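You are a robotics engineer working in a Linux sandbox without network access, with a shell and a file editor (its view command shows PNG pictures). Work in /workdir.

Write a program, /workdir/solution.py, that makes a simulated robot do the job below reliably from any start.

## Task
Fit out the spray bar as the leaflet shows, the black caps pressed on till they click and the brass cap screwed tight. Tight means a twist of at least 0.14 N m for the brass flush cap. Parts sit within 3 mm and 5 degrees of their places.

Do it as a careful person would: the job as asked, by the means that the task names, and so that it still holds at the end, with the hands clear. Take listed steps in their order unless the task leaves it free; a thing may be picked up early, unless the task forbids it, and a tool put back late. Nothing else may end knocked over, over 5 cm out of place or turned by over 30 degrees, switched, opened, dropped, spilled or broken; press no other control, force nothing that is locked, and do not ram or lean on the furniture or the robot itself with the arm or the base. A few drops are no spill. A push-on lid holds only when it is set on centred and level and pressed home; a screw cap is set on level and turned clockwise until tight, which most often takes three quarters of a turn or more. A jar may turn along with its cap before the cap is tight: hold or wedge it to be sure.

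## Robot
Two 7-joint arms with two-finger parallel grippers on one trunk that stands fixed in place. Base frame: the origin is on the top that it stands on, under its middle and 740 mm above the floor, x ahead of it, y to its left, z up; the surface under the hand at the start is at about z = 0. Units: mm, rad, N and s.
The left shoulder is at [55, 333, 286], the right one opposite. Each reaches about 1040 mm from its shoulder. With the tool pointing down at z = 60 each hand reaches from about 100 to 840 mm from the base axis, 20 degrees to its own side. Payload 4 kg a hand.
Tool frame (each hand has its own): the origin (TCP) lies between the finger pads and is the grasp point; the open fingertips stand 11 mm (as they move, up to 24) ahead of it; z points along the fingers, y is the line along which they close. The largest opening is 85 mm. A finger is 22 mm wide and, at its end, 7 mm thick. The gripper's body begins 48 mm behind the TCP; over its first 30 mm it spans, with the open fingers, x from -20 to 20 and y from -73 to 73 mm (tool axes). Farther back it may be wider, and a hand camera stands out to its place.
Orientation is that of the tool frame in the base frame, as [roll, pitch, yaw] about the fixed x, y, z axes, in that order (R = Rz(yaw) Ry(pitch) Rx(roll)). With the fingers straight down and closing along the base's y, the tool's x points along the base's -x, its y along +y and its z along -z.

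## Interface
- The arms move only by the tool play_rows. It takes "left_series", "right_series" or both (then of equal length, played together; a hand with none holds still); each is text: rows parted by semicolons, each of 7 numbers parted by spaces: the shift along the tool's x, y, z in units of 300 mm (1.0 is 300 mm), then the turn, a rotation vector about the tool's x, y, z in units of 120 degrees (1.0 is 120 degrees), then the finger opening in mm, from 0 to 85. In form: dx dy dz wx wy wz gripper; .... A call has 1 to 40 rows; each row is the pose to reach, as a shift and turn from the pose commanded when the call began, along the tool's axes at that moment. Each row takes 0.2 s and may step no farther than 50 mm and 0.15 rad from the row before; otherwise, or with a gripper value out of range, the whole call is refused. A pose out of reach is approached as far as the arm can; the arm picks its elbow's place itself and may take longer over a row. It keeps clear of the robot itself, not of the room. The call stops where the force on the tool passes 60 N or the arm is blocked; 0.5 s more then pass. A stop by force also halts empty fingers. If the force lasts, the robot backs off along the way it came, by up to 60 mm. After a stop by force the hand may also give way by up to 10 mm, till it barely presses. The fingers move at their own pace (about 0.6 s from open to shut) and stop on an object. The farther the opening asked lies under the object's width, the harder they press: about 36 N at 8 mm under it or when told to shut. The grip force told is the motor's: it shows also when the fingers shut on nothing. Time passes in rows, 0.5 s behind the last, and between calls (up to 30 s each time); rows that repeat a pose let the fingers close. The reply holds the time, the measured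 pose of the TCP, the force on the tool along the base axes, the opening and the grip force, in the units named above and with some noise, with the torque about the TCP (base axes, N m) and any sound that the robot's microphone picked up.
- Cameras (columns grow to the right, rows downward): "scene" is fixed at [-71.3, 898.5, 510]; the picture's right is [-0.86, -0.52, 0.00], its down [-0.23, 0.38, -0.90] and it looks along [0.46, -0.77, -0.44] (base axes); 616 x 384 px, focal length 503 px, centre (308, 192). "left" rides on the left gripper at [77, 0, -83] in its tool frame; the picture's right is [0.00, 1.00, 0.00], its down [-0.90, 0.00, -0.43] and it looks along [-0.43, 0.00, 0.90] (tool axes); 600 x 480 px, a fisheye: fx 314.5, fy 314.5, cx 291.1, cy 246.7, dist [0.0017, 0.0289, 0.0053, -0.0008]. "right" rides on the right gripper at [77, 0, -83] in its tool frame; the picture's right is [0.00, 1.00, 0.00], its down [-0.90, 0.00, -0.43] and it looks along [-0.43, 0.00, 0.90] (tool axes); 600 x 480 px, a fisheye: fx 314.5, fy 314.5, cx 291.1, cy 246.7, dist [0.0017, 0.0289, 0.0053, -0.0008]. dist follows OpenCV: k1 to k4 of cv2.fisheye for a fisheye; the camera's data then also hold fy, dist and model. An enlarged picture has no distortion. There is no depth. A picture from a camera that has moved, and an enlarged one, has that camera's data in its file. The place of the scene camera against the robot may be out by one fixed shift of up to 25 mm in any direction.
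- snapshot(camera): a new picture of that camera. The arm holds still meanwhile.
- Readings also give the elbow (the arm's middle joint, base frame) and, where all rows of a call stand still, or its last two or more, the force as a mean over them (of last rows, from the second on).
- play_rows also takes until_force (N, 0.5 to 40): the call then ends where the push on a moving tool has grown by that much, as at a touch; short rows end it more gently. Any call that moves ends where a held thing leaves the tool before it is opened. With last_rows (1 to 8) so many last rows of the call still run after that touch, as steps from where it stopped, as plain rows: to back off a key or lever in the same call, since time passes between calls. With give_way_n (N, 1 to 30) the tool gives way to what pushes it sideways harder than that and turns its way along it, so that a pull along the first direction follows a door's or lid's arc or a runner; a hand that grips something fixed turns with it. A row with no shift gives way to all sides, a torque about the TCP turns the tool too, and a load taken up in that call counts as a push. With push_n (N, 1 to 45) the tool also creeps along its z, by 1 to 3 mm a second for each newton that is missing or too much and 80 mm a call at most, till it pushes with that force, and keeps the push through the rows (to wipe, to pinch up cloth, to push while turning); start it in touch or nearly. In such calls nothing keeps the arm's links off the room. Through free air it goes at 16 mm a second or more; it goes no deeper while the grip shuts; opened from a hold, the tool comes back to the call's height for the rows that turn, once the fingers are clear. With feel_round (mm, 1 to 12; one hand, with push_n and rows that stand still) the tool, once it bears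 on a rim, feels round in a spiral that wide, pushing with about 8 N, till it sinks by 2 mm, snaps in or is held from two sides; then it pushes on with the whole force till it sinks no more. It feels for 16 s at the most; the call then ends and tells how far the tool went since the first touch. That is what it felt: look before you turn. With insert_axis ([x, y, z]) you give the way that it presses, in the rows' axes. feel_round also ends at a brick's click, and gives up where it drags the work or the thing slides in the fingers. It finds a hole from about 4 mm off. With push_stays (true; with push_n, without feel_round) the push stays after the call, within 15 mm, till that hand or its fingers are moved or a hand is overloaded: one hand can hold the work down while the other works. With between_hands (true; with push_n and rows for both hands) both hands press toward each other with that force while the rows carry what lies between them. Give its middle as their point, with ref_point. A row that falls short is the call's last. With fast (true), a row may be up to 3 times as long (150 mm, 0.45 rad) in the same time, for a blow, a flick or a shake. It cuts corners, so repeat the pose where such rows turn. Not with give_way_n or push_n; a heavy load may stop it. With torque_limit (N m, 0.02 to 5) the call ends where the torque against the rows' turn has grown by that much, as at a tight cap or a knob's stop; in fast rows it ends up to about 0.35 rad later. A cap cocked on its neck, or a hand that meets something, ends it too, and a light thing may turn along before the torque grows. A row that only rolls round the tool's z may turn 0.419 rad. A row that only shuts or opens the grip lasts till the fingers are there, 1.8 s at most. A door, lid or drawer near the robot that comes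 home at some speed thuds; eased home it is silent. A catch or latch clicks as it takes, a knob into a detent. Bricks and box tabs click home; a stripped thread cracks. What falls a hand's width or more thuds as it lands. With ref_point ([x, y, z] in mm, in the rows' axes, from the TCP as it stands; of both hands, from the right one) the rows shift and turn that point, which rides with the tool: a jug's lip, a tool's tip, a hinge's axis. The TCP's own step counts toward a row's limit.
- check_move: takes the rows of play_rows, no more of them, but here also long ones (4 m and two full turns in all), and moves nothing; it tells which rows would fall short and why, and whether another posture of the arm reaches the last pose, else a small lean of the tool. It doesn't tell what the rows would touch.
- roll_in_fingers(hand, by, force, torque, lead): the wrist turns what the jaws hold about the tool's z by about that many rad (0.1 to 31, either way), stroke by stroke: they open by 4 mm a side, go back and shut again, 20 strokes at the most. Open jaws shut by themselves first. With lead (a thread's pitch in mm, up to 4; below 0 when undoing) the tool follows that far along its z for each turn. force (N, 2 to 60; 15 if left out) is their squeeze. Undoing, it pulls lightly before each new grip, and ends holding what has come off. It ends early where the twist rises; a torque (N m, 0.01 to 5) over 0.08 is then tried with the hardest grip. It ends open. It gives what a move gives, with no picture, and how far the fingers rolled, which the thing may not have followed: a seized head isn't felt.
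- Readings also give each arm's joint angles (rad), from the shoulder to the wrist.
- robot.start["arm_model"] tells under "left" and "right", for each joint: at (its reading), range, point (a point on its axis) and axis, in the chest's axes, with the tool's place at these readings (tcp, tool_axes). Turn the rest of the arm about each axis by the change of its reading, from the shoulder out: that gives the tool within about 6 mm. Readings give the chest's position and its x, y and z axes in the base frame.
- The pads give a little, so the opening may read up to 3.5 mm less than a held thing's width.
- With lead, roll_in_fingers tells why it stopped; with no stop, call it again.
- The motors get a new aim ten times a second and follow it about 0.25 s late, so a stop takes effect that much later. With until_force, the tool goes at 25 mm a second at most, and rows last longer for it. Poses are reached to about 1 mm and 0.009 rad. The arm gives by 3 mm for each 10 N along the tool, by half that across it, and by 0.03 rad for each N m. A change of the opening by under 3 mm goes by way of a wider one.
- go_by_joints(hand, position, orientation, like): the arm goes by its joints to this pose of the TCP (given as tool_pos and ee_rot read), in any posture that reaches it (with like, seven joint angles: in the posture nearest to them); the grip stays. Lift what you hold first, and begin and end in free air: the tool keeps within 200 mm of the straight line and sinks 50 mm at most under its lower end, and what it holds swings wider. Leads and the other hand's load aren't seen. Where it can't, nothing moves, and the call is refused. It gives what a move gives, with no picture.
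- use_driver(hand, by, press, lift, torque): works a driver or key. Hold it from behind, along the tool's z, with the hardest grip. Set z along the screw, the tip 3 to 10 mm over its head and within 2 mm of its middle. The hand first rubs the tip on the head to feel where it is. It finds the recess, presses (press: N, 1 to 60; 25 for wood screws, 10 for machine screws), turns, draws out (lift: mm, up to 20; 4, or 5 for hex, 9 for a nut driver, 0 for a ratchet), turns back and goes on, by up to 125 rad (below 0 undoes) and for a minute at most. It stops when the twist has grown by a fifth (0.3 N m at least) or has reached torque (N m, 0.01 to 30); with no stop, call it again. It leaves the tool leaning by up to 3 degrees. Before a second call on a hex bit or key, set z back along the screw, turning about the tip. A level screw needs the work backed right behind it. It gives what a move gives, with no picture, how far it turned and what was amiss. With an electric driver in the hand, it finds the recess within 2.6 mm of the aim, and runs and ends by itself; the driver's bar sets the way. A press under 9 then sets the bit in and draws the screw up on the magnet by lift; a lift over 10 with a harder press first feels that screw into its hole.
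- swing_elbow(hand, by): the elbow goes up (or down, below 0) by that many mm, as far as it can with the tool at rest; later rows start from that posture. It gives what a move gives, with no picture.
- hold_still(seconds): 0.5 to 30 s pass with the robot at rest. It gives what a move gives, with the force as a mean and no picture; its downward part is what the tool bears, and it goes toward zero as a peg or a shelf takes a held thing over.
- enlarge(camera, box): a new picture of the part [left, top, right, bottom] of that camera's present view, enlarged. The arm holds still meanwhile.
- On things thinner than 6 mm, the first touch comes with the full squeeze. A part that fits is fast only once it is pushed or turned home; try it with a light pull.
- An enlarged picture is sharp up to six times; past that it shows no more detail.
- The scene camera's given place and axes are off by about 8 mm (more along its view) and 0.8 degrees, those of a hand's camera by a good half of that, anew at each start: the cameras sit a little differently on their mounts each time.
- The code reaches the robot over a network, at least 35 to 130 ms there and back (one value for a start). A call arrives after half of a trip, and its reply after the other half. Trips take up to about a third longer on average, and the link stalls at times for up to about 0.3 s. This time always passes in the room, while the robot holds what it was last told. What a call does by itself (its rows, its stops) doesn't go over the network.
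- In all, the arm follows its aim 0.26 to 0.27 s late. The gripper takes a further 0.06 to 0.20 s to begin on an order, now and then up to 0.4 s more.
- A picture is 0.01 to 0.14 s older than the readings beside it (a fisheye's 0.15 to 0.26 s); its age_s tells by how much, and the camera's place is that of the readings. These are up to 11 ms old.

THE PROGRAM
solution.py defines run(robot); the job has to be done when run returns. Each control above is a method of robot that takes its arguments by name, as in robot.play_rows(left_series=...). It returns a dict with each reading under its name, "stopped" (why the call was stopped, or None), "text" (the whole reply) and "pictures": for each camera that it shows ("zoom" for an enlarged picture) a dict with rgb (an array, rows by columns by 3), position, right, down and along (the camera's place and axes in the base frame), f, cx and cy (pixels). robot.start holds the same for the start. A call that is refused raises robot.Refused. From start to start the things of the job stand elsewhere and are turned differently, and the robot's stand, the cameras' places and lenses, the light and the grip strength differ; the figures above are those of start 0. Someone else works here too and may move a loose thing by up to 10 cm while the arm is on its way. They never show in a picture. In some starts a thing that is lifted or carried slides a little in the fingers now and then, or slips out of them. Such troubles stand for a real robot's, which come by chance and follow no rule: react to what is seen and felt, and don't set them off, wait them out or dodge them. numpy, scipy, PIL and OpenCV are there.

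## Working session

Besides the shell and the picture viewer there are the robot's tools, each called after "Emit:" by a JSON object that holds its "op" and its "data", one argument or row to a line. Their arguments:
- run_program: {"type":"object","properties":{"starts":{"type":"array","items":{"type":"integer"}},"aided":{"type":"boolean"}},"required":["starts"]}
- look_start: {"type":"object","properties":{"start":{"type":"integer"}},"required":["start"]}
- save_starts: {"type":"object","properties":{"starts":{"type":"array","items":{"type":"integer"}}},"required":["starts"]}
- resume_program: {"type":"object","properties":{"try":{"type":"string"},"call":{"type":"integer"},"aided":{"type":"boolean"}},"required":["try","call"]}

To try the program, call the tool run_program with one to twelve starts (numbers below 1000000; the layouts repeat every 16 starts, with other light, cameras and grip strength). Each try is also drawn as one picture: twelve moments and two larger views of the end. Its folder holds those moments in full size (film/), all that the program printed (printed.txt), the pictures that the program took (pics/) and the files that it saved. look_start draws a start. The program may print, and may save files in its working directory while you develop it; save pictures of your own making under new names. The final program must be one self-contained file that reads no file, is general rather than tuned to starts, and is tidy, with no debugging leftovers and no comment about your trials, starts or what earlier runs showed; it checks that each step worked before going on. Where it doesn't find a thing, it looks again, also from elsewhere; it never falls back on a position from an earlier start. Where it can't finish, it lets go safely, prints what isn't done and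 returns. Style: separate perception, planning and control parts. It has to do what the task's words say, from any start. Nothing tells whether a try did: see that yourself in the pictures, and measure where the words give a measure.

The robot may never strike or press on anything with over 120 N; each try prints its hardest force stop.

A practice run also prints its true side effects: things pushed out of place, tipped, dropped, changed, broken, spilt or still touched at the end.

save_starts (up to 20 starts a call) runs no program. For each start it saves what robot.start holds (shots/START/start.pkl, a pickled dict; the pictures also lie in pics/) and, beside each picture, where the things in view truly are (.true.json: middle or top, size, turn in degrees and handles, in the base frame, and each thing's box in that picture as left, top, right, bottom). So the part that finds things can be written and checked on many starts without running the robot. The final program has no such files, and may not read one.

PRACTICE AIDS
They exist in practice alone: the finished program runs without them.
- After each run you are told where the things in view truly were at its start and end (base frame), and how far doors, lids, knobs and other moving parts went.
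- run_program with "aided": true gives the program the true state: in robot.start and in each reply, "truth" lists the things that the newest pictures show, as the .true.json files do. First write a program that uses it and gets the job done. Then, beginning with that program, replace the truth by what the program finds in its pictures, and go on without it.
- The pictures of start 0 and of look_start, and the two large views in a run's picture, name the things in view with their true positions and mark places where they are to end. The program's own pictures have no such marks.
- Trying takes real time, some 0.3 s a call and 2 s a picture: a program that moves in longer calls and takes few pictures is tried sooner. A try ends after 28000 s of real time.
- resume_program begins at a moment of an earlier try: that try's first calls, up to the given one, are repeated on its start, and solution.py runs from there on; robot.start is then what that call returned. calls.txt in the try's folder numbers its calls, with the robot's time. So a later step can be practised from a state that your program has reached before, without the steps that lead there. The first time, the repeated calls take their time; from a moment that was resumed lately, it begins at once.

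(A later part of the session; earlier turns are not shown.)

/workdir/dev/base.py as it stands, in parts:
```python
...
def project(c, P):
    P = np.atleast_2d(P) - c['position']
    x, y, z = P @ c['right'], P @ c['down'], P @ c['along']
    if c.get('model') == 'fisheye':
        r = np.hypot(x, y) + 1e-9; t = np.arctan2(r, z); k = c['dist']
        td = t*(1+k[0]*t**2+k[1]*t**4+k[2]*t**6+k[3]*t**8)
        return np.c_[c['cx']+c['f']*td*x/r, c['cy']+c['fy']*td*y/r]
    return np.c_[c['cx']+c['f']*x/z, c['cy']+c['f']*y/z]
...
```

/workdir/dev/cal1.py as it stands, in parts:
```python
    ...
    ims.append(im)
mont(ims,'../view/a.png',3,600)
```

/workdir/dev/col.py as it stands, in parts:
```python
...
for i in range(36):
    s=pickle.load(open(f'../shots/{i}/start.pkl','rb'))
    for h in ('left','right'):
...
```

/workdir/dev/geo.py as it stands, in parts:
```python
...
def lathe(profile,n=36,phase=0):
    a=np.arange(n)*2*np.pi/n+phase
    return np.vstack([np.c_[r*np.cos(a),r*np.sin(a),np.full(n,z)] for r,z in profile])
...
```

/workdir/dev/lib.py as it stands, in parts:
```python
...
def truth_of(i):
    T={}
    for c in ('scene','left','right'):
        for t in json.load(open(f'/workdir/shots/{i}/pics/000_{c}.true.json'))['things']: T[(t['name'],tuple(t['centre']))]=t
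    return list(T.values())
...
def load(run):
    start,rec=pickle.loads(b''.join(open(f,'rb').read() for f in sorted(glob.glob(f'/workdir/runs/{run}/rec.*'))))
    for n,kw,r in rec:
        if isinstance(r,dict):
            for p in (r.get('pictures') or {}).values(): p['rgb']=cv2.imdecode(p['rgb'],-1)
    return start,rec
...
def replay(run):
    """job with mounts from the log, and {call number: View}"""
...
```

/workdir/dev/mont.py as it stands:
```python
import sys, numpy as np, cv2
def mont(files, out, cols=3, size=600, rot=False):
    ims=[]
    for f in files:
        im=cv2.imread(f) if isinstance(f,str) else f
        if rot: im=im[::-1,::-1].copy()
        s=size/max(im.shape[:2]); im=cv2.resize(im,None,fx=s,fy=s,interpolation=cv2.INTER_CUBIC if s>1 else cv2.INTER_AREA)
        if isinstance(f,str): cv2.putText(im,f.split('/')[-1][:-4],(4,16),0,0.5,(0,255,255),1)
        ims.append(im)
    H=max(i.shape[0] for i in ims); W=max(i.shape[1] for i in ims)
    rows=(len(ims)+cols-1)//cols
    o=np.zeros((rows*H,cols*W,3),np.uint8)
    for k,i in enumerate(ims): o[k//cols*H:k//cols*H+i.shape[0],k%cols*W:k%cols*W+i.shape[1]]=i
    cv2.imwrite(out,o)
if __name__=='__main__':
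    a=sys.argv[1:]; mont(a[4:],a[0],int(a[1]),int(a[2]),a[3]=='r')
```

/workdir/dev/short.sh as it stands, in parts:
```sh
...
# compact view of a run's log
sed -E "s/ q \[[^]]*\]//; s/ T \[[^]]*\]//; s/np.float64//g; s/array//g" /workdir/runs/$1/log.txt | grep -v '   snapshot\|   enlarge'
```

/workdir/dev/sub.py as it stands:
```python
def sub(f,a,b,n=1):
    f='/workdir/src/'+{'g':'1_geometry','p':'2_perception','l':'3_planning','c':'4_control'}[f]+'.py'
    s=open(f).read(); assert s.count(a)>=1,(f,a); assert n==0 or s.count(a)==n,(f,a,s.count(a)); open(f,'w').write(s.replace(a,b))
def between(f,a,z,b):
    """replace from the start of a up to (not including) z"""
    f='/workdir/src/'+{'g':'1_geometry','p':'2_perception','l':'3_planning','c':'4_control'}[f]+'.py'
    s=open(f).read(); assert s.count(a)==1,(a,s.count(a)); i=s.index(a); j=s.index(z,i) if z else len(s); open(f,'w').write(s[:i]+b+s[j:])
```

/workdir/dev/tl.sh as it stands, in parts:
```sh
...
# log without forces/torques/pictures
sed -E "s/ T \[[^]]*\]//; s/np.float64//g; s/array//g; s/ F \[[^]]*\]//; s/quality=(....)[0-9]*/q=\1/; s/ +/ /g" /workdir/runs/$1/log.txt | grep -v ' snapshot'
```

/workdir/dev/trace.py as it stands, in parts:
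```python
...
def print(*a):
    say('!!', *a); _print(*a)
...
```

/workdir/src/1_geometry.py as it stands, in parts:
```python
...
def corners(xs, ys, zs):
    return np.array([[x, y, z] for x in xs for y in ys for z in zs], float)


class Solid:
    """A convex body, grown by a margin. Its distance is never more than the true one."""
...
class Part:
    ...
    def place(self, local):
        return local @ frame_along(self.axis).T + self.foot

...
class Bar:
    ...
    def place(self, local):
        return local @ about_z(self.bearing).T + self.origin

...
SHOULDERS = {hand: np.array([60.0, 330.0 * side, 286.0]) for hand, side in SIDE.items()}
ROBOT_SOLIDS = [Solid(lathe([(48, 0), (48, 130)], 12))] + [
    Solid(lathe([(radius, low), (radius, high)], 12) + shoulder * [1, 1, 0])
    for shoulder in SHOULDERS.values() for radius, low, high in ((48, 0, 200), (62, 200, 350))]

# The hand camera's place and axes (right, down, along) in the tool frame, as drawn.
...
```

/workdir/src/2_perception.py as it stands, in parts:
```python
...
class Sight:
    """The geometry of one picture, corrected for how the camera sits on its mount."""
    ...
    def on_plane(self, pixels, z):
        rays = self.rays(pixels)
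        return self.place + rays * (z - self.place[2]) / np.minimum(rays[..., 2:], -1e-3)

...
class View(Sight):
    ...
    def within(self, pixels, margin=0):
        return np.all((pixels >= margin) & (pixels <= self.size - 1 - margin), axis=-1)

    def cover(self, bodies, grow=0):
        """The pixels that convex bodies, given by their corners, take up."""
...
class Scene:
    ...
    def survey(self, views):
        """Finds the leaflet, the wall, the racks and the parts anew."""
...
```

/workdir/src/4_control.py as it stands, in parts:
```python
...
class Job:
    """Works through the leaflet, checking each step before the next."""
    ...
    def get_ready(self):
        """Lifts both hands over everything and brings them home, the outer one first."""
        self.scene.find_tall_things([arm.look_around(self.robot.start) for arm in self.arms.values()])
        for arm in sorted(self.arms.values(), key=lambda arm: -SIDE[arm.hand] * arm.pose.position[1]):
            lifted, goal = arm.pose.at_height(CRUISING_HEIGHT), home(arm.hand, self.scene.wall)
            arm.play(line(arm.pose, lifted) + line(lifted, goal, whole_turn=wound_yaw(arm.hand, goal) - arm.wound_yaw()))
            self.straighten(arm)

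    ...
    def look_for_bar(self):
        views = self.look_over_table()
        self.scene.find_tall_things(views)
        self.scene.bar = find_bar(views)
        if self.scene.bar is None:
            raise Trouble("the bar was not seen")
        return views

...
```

```bash
cd /workdir; f() { sed -E "s/ T \[[^]]*\]//; s/np.float64//g; s/array//g; s/quality=(....)[0-9]*/q=\1/; s/ +/ /g" | cut -c1-${1:-200}; }; grep 'calibrate\|orient\|LETGO' runs/014_start10/log.txt | f; cat runs/014_start10/printed.txt | tail -30 | cut -c1-600; python3 - <<'E'
import sys; sys.path.insert(0,'dev')
from lib import *
for t in truth_of(10): print(t['name'],t['centre'],t.get('size'),t.get('turn'))
E
```

```text
 calibrate (([-2.78, -0.99, 6.87, 2.78, -4.62, 4.25]), Bar[215.47 176.86] 1.5731, (0.32)) 2.2s
 orient_bar Bar[215.47 176.86] 1.5731 0.0s
 calibrate (([-2.68, -1.02, 6.87, 2.74, -4.94, 4.37]), Bar[215.5 176.83] 1.5733, (0.28)) 2.7s
 calibrate (([ 2.43, -2.81, 7.9 , -2.49, 2.28, 1.1 ]), Bar[214.68 176.71] 1.5724, (0.34)) 2.6s
 LETGO right strainer 3 foot-port [-0. -0.6 43.5] F [ 0.8 -0.1 0.4] yaw 105 lean -10
 LETGO right strainer 1 foot-port [-0.1 0.1 43.7] F [-1.8 -1.3 6.4] yaw -90 lean 0
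 LETGO left strainer 2 foot-port [-0.1 -0.6 44. ] F [ 0.6 -0.1 1.2] yaw 91 lean -10
 LETGO left strainer 4 foot-port [ 0.2 -0.3 44.2] F [-0.1 -0.1 4.2] yaw 105 lean -20
 LETGO left strainer 0 foot-port [ 0.2 0.1 46.3] F [-2.6 -2.4 7.8] yaw -136 lean 49
 LETGO left red tip 0 foot-port [-0.4 -0. 66.4] F [-0.4 -0.2 5.7] yaw -90 lean 0
 LETGO left blue tip 1 foot-port [ 0.5 -0.7 66.6] F [0.2 0.2 2.8] yaw -89 lean 0
 LETGO left yellow tip 2 foot-port [-0.4 -0.7 66.6] F [-0.8 0.7 1.1] yaw -90 lean 0
 LETGO right red tip 4 foot-port [-1.1 -0.3 66.2] F [ 5.2 -0.1 7.2] yaw 105 lean -11
 LETGO right blue tip 3 foot-port [ 0.3 0.8 66.5] F [ 0.3 -0.5 1.1] yaw -90 lean 0
 LETGO left black cap 1 foot-port [-0.4 1. 54.2] F [-1.4 0.7 1. ] yaw -90 lean 0
 LETGO left black cap 0 foot-port [-0.6 1. 54.3] F [0.3 0.1 1.1] yaw -90 lean 0
 LETGO left black cap 2 foot-port [-0.3 -1.3 54.3] F [-2.5 1.1 1.2] yaw 90 lean -12
 LETGO left black cap 0 foot-port [ 18.7 -10.8 58.5] F [-0.6 0. -0.4] yaw 0 lean 30
 LETGO left black cap 3 foot-port [-0.1 -1.4 53.8] F [-1.1 -3.4 15.9] yaw 90 lean -9
Trying again: no way to take a black cap
Trying again: no way to take a black cap
Trying again: a black cap is no longer where it was
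Trying again: a black cap is no longer where it was
Trying again: a black cap is no longer where it was
Trying again: no way to take a black cap
Trying again: no way to take a black cap
Trying again: what looked like a black cap is none
Trying again: the black cap is not under the hand
Trying again: what looked like a black cap is none
Trying again: a black cap is no longer where it was
Trying again: no way to take a black cap
Trying again: no way to take a black cap
Trying again: no way to take a black cap
Trying again: no way to take a black cap
Trying again: what looked like a black cap is none
Trying again: the black cap slipped out of the fingers
Trying again: a black cap is no longer where it was
Stopping: too many attempts failed.
Not done: black cap on port 5, brass cap on port 6, tightening the brass cap.
sim 654 s, real 889 s, cpu 100 s, calls 576
nozzle strainer [162.0, 282.0, 15.0] [20.0, 20.0, 29.0] None
red nozzle tip [217.0, -153.0, 13.0] [20.0, 20.0, 26.0] None
nozzle strainer [375.0, 108.0, 15.0] [20.0, 20.0, 29.0] None
blue nozzle tip [383.0, 46.0, 13.0] [20.0, 20.0, 26.0] None
nozzle strainer [95.0, 513.0, 15.0] [20.0, 20.0, 29.0] None
yellow nozzle tip [204.0, -110.0, 13.0] [20.0, 20.0, 26.0] None
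nozzle strainer [354.0, 540.0, 8.0] [20.0, 20.0, 29.0] None
blue nozzle tip [383.0, -271.0, 13.0] [20.0, 20.0, 26.0] None
nozzle strainer [314.0, 285.0, 15.0] [20.0, 20.0, 29.0] None
red nozzle tip [308.0, 12.0, 13.0] [20.0, 20.0, 26.0] None
quick cap [342.0, 234.0, 13.0] [30.0, 30.0, 26.0] None
quick cap [226.0, 397.0, 13.0] [30.0, 30.0, 26.0] None
quick cap [484.0, 531.0, 13.0] [30.0, 30.0, 26.0] None
quick cap [311.0, 173.0, 13.0] [30.0, 30.0, 26.0] None
quick cap [178.0, 89.0, 13.0] [30.0, 30.0, 26.0] None
brass flush cap [132.0, -132.0, 11.0] [27.0, 27.0, 21.0] None
```

View /workdir/runs/014_start10/film.png

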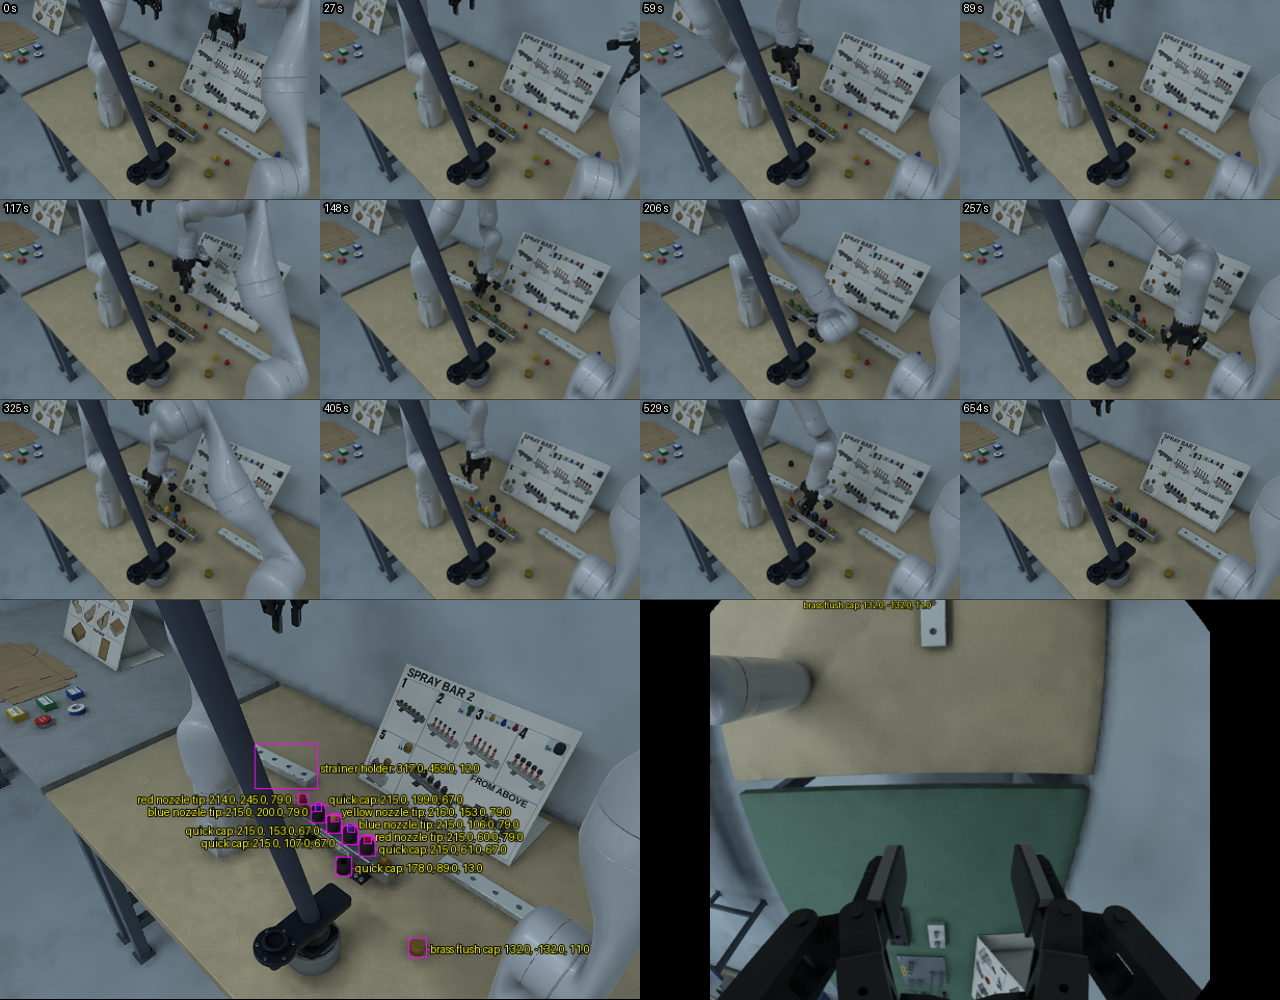

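```bash
cd /workdir; cat dev/mont.py dev/t2.py dev/x_survey.py; python3 - <<'E'
import sys; sys.path.insert(0,'dev')
from lib import *
ims=[]
for run in ('012_start12','014_start7'):
    job,V,log=replay(run)
    for n,v in V.items():
        if v.dist is None: continue
        p=v.project(np.array([20,0,100.]))
        if v.within(p,60) : print(run,n,v.place.round(),p.round())
E
```

```text
import sys, numpy as np, cv2
def mont(files, out, cols=3, size=600, rot=False):
    ims=[]
    for f in files:
        im=cv2.imread(f) if isinstance(f,str) else f
        if rot: im=im[::-1,::-1].copy()
        s=size/max(im.shape[:2]); im=cv2.resize(im,None,fx=s,fy=s,interpolation=cv2.INTER_CUBIC if s>1 else cv2.INTER_AREA)
        if isinstance(f,str): cv2.putText(im,f.split('/')[-1][:-4],(4,16),0,0.5,(0,255,255),1)
        ims.append(im)
    H=max(i.shape[0] for i in ims); W=max(i.shape[1] for i in ims)
    rows=(len(ims)+cols-1)//cols
    o=np.zeros((rows*H,cols*W,3),np.uint8)
    for k,i in enumerate(ims): o[k//cols*H:k//cols*H+i.shape[0],k%cols*W:k%cols*W+i.shape[1]]=i
    cv2.imwrite(out,o)
if __name__=='__main__':
    a=sys.argv[1:]; mont(a[4:],a[0],int(a[1]),int(a[2]),a[3]=='r')
from lib import *
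import sys
Part.__repr__ = lambda p: '%s%s%s' % (p.kind, p.foot.round(1), p.axis.round(2))
Pose.__repr__ = lambda p: '%s%s' % (p.position.round(1), np.degrees(p.angles).round(0))
sc=Scene(); sc.bar=Bar(314.7,80.6,-np.pi/2); sc.leaflet=np.array([490,100,-np.pi/2]); sc.racks=[np.array([434,-214,1.57]),np.array([434,378,1.57])]
sc.bars={h:sc.bar for h in SIDE}; sc.wall=[wall_solid(742,108,-1.57)]; sc.table=Solid(corners((-55,742),(-568,728),(-100,200)))
for xy in ((124,269),(165,-227),(189,89),(237,190),(353,-74),(185,27)): sc.loose[Part('black cap',[*xy,0])]=1
def test(p,ports=(0,),depth=0):
    hand=hand_for(p.middle,'right'); t=time.time()
    g,pl=next(tasks(p,{h:home(h,[]) for h in SIDE},hand,sc,ports),(None,None))
    if g is None: print(' '*depth*4,p,'NONE','%.1fs'%(time.time()-t)); return
    w=next(ways(g.hand,g.pose.raised(50),pl.pose.raised(40),tool_skin(g.width,g.held),sc.solids()),None)
    print(' '*depth*4,p,'|',*g[:4],'|',*pl,w and len(w),'%.1fs'%(time.time()-t))
    if pl.port is None and depth<2: test(pl.pose.to_room(g.held),ports,depth+1)
if __name__=='__main__':
  for k in ('strainer','red tip','black cap'):
    for p in resting_poses(k,np.array([303,352.]),[0,1.38,3,4.5]): test(p)
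  for p in resting_poses('red tip',np.array([350,-400.]),[0,1.38,3,4.5]): test(p,(4,))

def _only(self):
    self.get_ready(); self.survey()
    for arm in sorted(self.arms.values(), key=lambda arm: arm is not self.active): self.calibrate(arm)
    say('offs', [a.offset for a in self.arms.values()])
Job.run = _only
Job.withdraw = lambda s: None
Job.unfinished = lambda s: ['(survey only)']
012_start12 71 [ 91. -68. 240.] [293. 300.]
```

```bash
cd /workdir; python3 - <<'E'
import sys; sys.path.insert(0,'dev')
from lib import *
ims=[]
for run in ('012_start12','014_start7','009_start8'):
    job,V,log=replay(run)
    L=[]
    for n,v in V.items():
        if v.dist is None: continue
        p=v.project(np.array([40,0,60.]))
        if v.within(p,15) and np.hypot(*(p-v.centre))<330: L.append((np.linalg.norm(v.place[:2]),n))
    for d,n in sorted(L)[:2]:
        v=V[n]; im=cv2.convertScaleAbs(v.rgb[:,:,::-1].copy(),alpha=1.4)
        m=v.cover([s.vertices for s in ROBOT_SOLIDS]).astype(np.uint8)
        cv2.drawContours(im,cv2.findContours(m,cv2.RETR_LIST,1)[0],-1,(0,255,255),1)
        cv2.putText(im,'%s %d %s'%(run,n,v.place.round()),(3,15),0,.5,(0,255,255),1)
        ims.append(im)
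mont(ims,'view/a.png',3,600)
E
```

```text
(no output)
```

View /workdir/view/a.png

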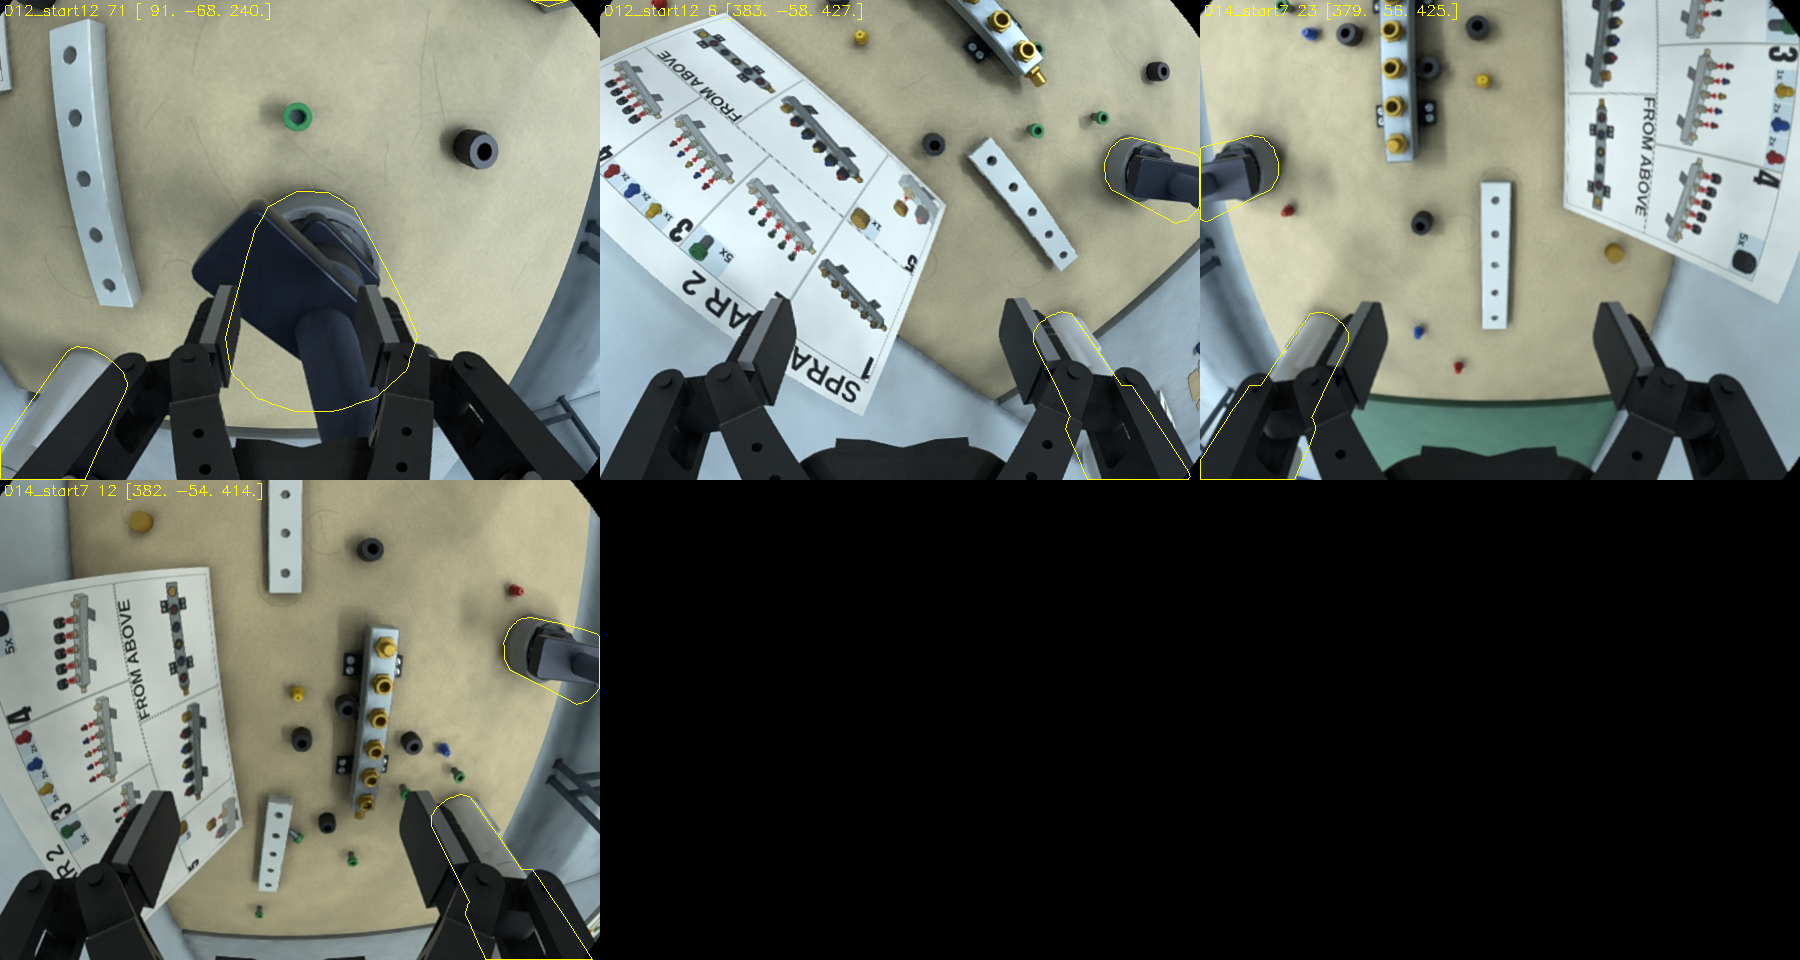

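```bash
cd /workdir; python3 - <<'E'
import sys; sys.path.insert(0,'dev')
from lib import *
job,V,log=replay('012_start12')
for z in (70,80,90,100,110,120):
    print(z,V[71].on_plane(np.array([[195,270],[262,202],[372,290],[290,350]],float),z)[:,:2].round().tolist(), V[6].on_plane(np.array([[535,150],[528,193]],float),z)[:,:2].round().tolist())
print('pole',[ (z,V[71].on_plane(np.array([[330,320],[345,430]],float),z)[:,:2].round().tolist()) for z in (90,110,130,150,170)])
job,V,log=replay('014_start7')
for z in (70,80,90,100,110,120):
    print(z,V[12].on_plane(np.array([[540,163],[537,200]],float),z)[:,:2].round().tolist())
print('pole',[ (z,V[12].on_plane(np.array([[575,186],[598,195]],float),z)[:,:2].round().tolist()) for z in (90,110,130,150,170)])
E
python3 -c "
import sys; sys.path.insert(0,'dev')
from mont import *
mont(['shots/0/pics/000_scene.png','shots/10/pics/000_scene.png'],'view/a.png',2,800)"
```

```text
70 [[65.0, 44.0], [65.0, -19.0], [-27.0, -27.0], [-27.0, 49.0]] [[51.0, -33.0], [48.0, 29.0]]
80 [[66.0, 38.0], [66.0, -22.0], [-20.0, -29.0], [-20.0, 42.0]] [[61.0, -34.0], [58.0, 26.0]]
90 [[68.0, 31.0], [68.0, -25.0], [-13.0, -32.0], [-13.0, 35.0]] [[70.0, -34.0], [67.0, 24.0]]
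100 [[69.0, 24.0], [69.0, -28.0], [-6.0, -34.0], [-6.0, 28.0]] [[79.0, -35.0], [77.0, 21.0]]
110 [[71.0, 18.0], [71.0, -31.0], [1.0, -37.0], [1.0, 21.0]] [[89.0, -36.0], [86.0, 19.0]]
120 [[72.0, 11.0], [72.0, -34.0], [8.0, -39.0], [8.0, 14.0]] [[98.0, -37.0], [95.0, 16.0]]
pole [(90, [[-12.0, -0.0], [-120.0, 73.0]]), (110, [[2.0, -9.0], [-92.0, 54.0]]), (130, [[16.0, -18.0], [-64.0, 35.0]]), (150, [[29.0, -28.0], [-35.0, 16.0]]), (170, [[43.0, -37.0], [-7.0, -3.0]])]
70 [[38.0, -16.0], [28.0, 37.0]]
80 [[48.0, -17.0], [38.0, 34.0]]
90 [[58.0, -18.0], [48.0, 31.0]]
100 [[68.0, -20.0], [59.0, 29.0]]
110 [[78.0, -21.0], [69.0, 26.0]]
120 [[88.0, -22.0], [79.0, 23.0]]
pole [(90, [[-25.0, 5.0], [-88.0, 14.0]]), (110, [[0.0, 2.0], [-59.0, 10.0]]), (130, [[26.0, -2.0], [-30.0, 6.0]]), (150, [[51.0, -5.0], [-1.0, 1.0]]), (170, [[76.0, -9.0], [29.0, -3.0]])]
```

View /workdir/view/a.png

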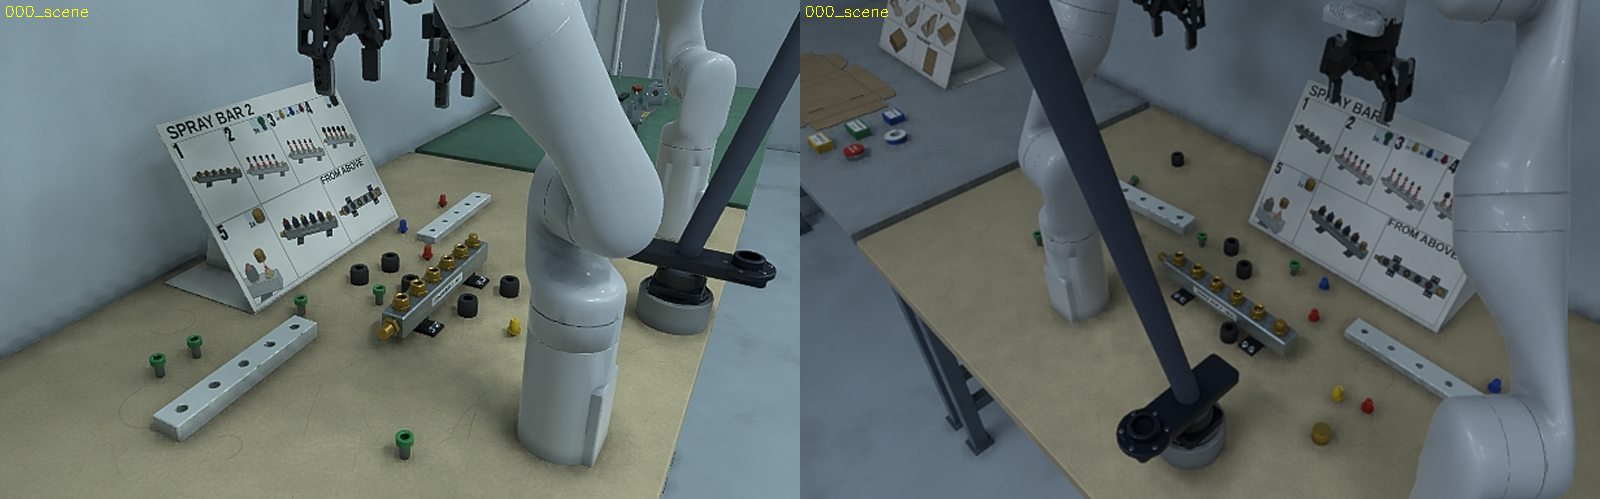

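```bash
cd /workdir; cat dev/x_settle.py dev/build.sh
```

```text
def _only(self):
    self.get_ready()
    arm=self.arms['right']; self.active=arm; R=self.robot
    def cam():
        p=R.enlarge(camera='right',box=[200,200,300,300])['pictures']['zoom']
        return Sight(p,np.zeros(6)).tool_position
    def settle(goal):
        out=[arm.read('tool_pos')-goal.position, cam()-goal.position]
        for t in (0.5,2):
            arm.readings.update(R.hold_still(seconds=t)); out+=[arm.read('tool_pos')-goal.position, cam()-goal.position]
        say('SETTLE',*[o.round(1) for o in out])
    for goal in (Pose([380,-20,340],-np.pi/2),Pose([280,-270,250],-2.0),Pose([307,-100,170],-3.5)):
        arm.move(beeline('right',arm.pose,goal)); settle(goal)
        arm.move([goal]); settle(goal)
        arm.move([goal]); settle(goal)
        for k in range(3):
            goal=goal.raised(-10); arm.play(line(arm.pose,goal,3),until_force=9); say('DOWN',(arm.pose.position-goal.position).round(1))
    # elbow
    for goal in (Pose([260,-150,260],-1.0),Pose([260,-150,260],-3.0),Pose([300,-120,160],-4.5)):
        arm.move(beeline('right',arm.pose,goal)); say('elbow',arm.read('elbow'))
        r=R.swing_elbow(hand='right',by=200); arm.readings.update(r); say('elbow',arm.read('elbow'),r['text'][:300])
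Job.run = _only
Job.withdraw = lambda s: None
Job.unfinished = lambda s: ['(test only)']
#!/bin/bash
# build.sh            -> clean solution.py
# build.sh dev [extra.py] -> with trace (and an extra patch file)
cd /workdir
cat src/*.py > solution.py
if [ "$1" = dev ]; then cat dev/trace.py >> solution.py; [ -n "$2" ] && cat "$2" >> solution.py; fi
python3 -c "import ast;ast.parse(open('/workdir/solution.py').read())"
```

```bash
cd /workdir; python3 - <<'E'
import sys; sys.path.insert(0,'dev')
from sub import *
sub('g','''ROBOT_SOLIDS = [Solid(lathe([(48, 0), (48, 130)], 12))] + [
    Solid(lathe([(radius, low), (radius, high)], 12) + shoulder * [1, 1, 0])
    for shoulder in SHOULDERS.values() for radius, low, high in ((48, 0, 200), (62, 200, 350))]
''','''MAST = [Solid(lathe([(48, 0), (48, 80)], 12)), Solid(corners((-130, 74), (-36, 36), (68, 108))),
        Solid(np.vstack([lathe([(26, 100)], 12), lathe([(42, 700)], 12) - [170, 0, 0]]))]
ROBOT_SOLIDS = MAST + [Solid(lathe([(radius, low), (radius, high)], 12) + shoulder * [1, 1, 0])
                       for shoulder in SHOULDERS.values() for radius, low, high in ((48, 0, 200), (62, 200, 350))]
''')
E
cat > dev/x_survey.py <<'E'

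def _only(self):
    self.get_ready(); views = self.look_for_bar(); self.scene.survey(views)
    self.survey()
Job.run = _only
Job.withdraw = lambda s: None
Job.unfinished = lambda s: ['(survey only)']
E
dev/build.sh dev dev/x_survey.py
python3 - <<'E'
import sys; sys.path.insert(0,'dev')
from lib import *
ims=[]
for run,ns in (('012_start12',(71,6)),('014_start7',(12,))):
    job,V,log=replay(run)
    for n in ns:
        v=V[n]; im=cv2.convertScaleAbs(v.rgb[:,:,::-1].copy(),alpha=1.4)
        m=v.cover([s.vertices for s in ROBOT_SOLIDS]).astype(np.uint8)
        cv2.drawContours(im,cv2.findContours(m,cv2.RETR_LIST,1)[0],-1,(0,255,255),1)
        ims.append(im)
for i in (0,10,3):
    st=pickle.load(open(f'shots/{i}/start.pkl','rb')); p=st['pictures']['scene']; s=Sight(p,np.zeros(6)); im=cv2.convertScaleAbs(p['rgb'][:,:,::-1].copy(),alpha=1.4)
    for so in MAST:
        cv2.polylines(im,[cv2.convexHull(s.project(so.vertices).round().astype(np.int32))],True,(0,255,255),1)
    ims.append(im)
mont(ims,'view/a.png',3,520)
E
```

```text
(no output)
```

View /workdir/view/a.png

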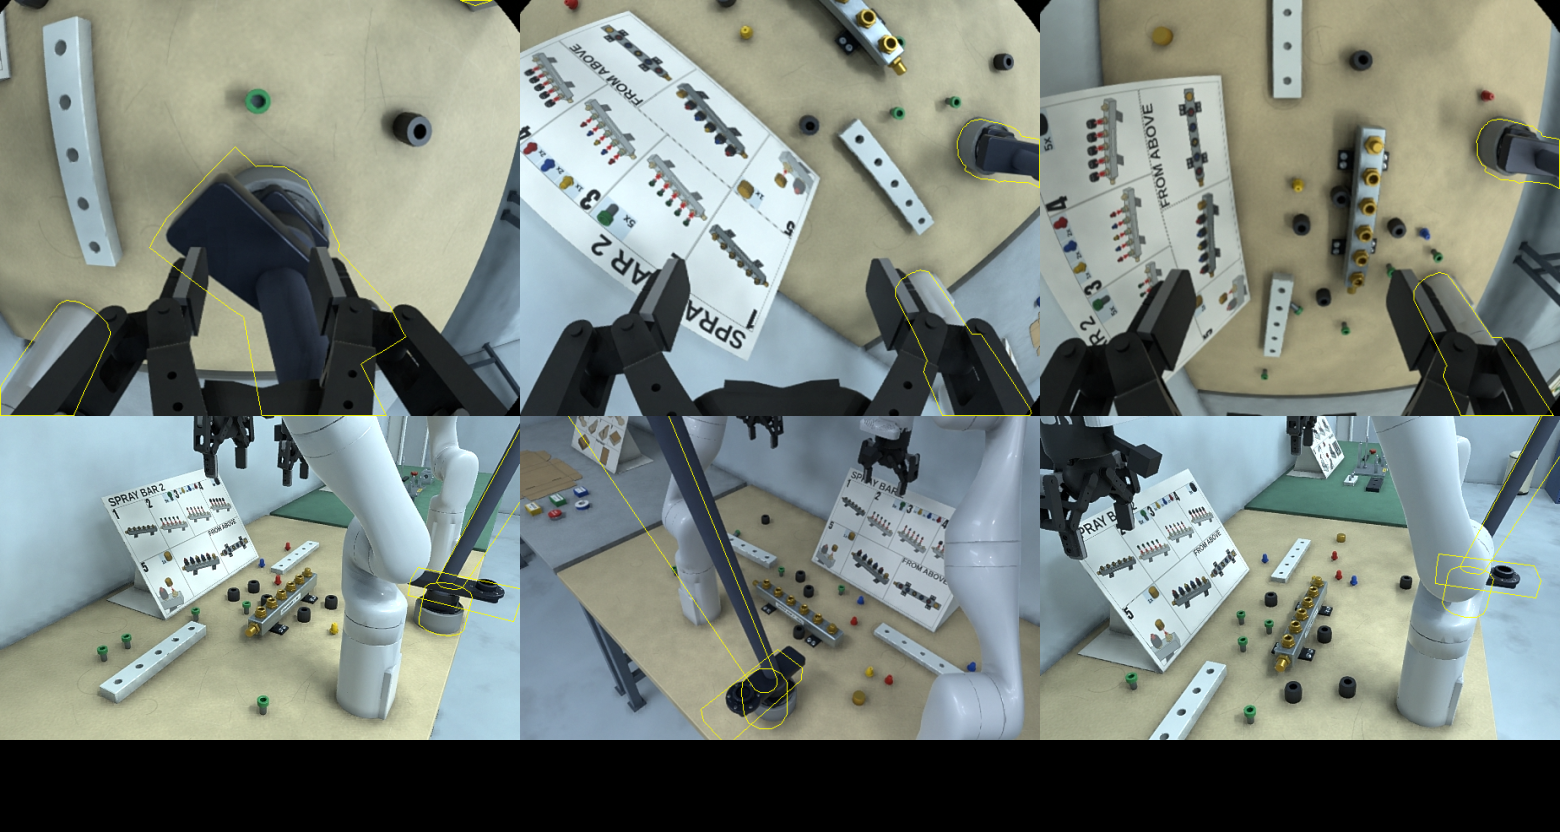

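```bash
cd /workdir; python3 - <<'E'
import sys; sys.path.insert(0,'dev')
from sub import *
sub('g','(-130, 74)','(-105, 74)'); sub('g','lathe([(42, 700)], 12) - [170, 0, 0]','lathe([(38, 700)], 12) - [135, 0, 0]')
E
dev/build.sh dev dev/x_survey.py
```

```text
(no output)
```

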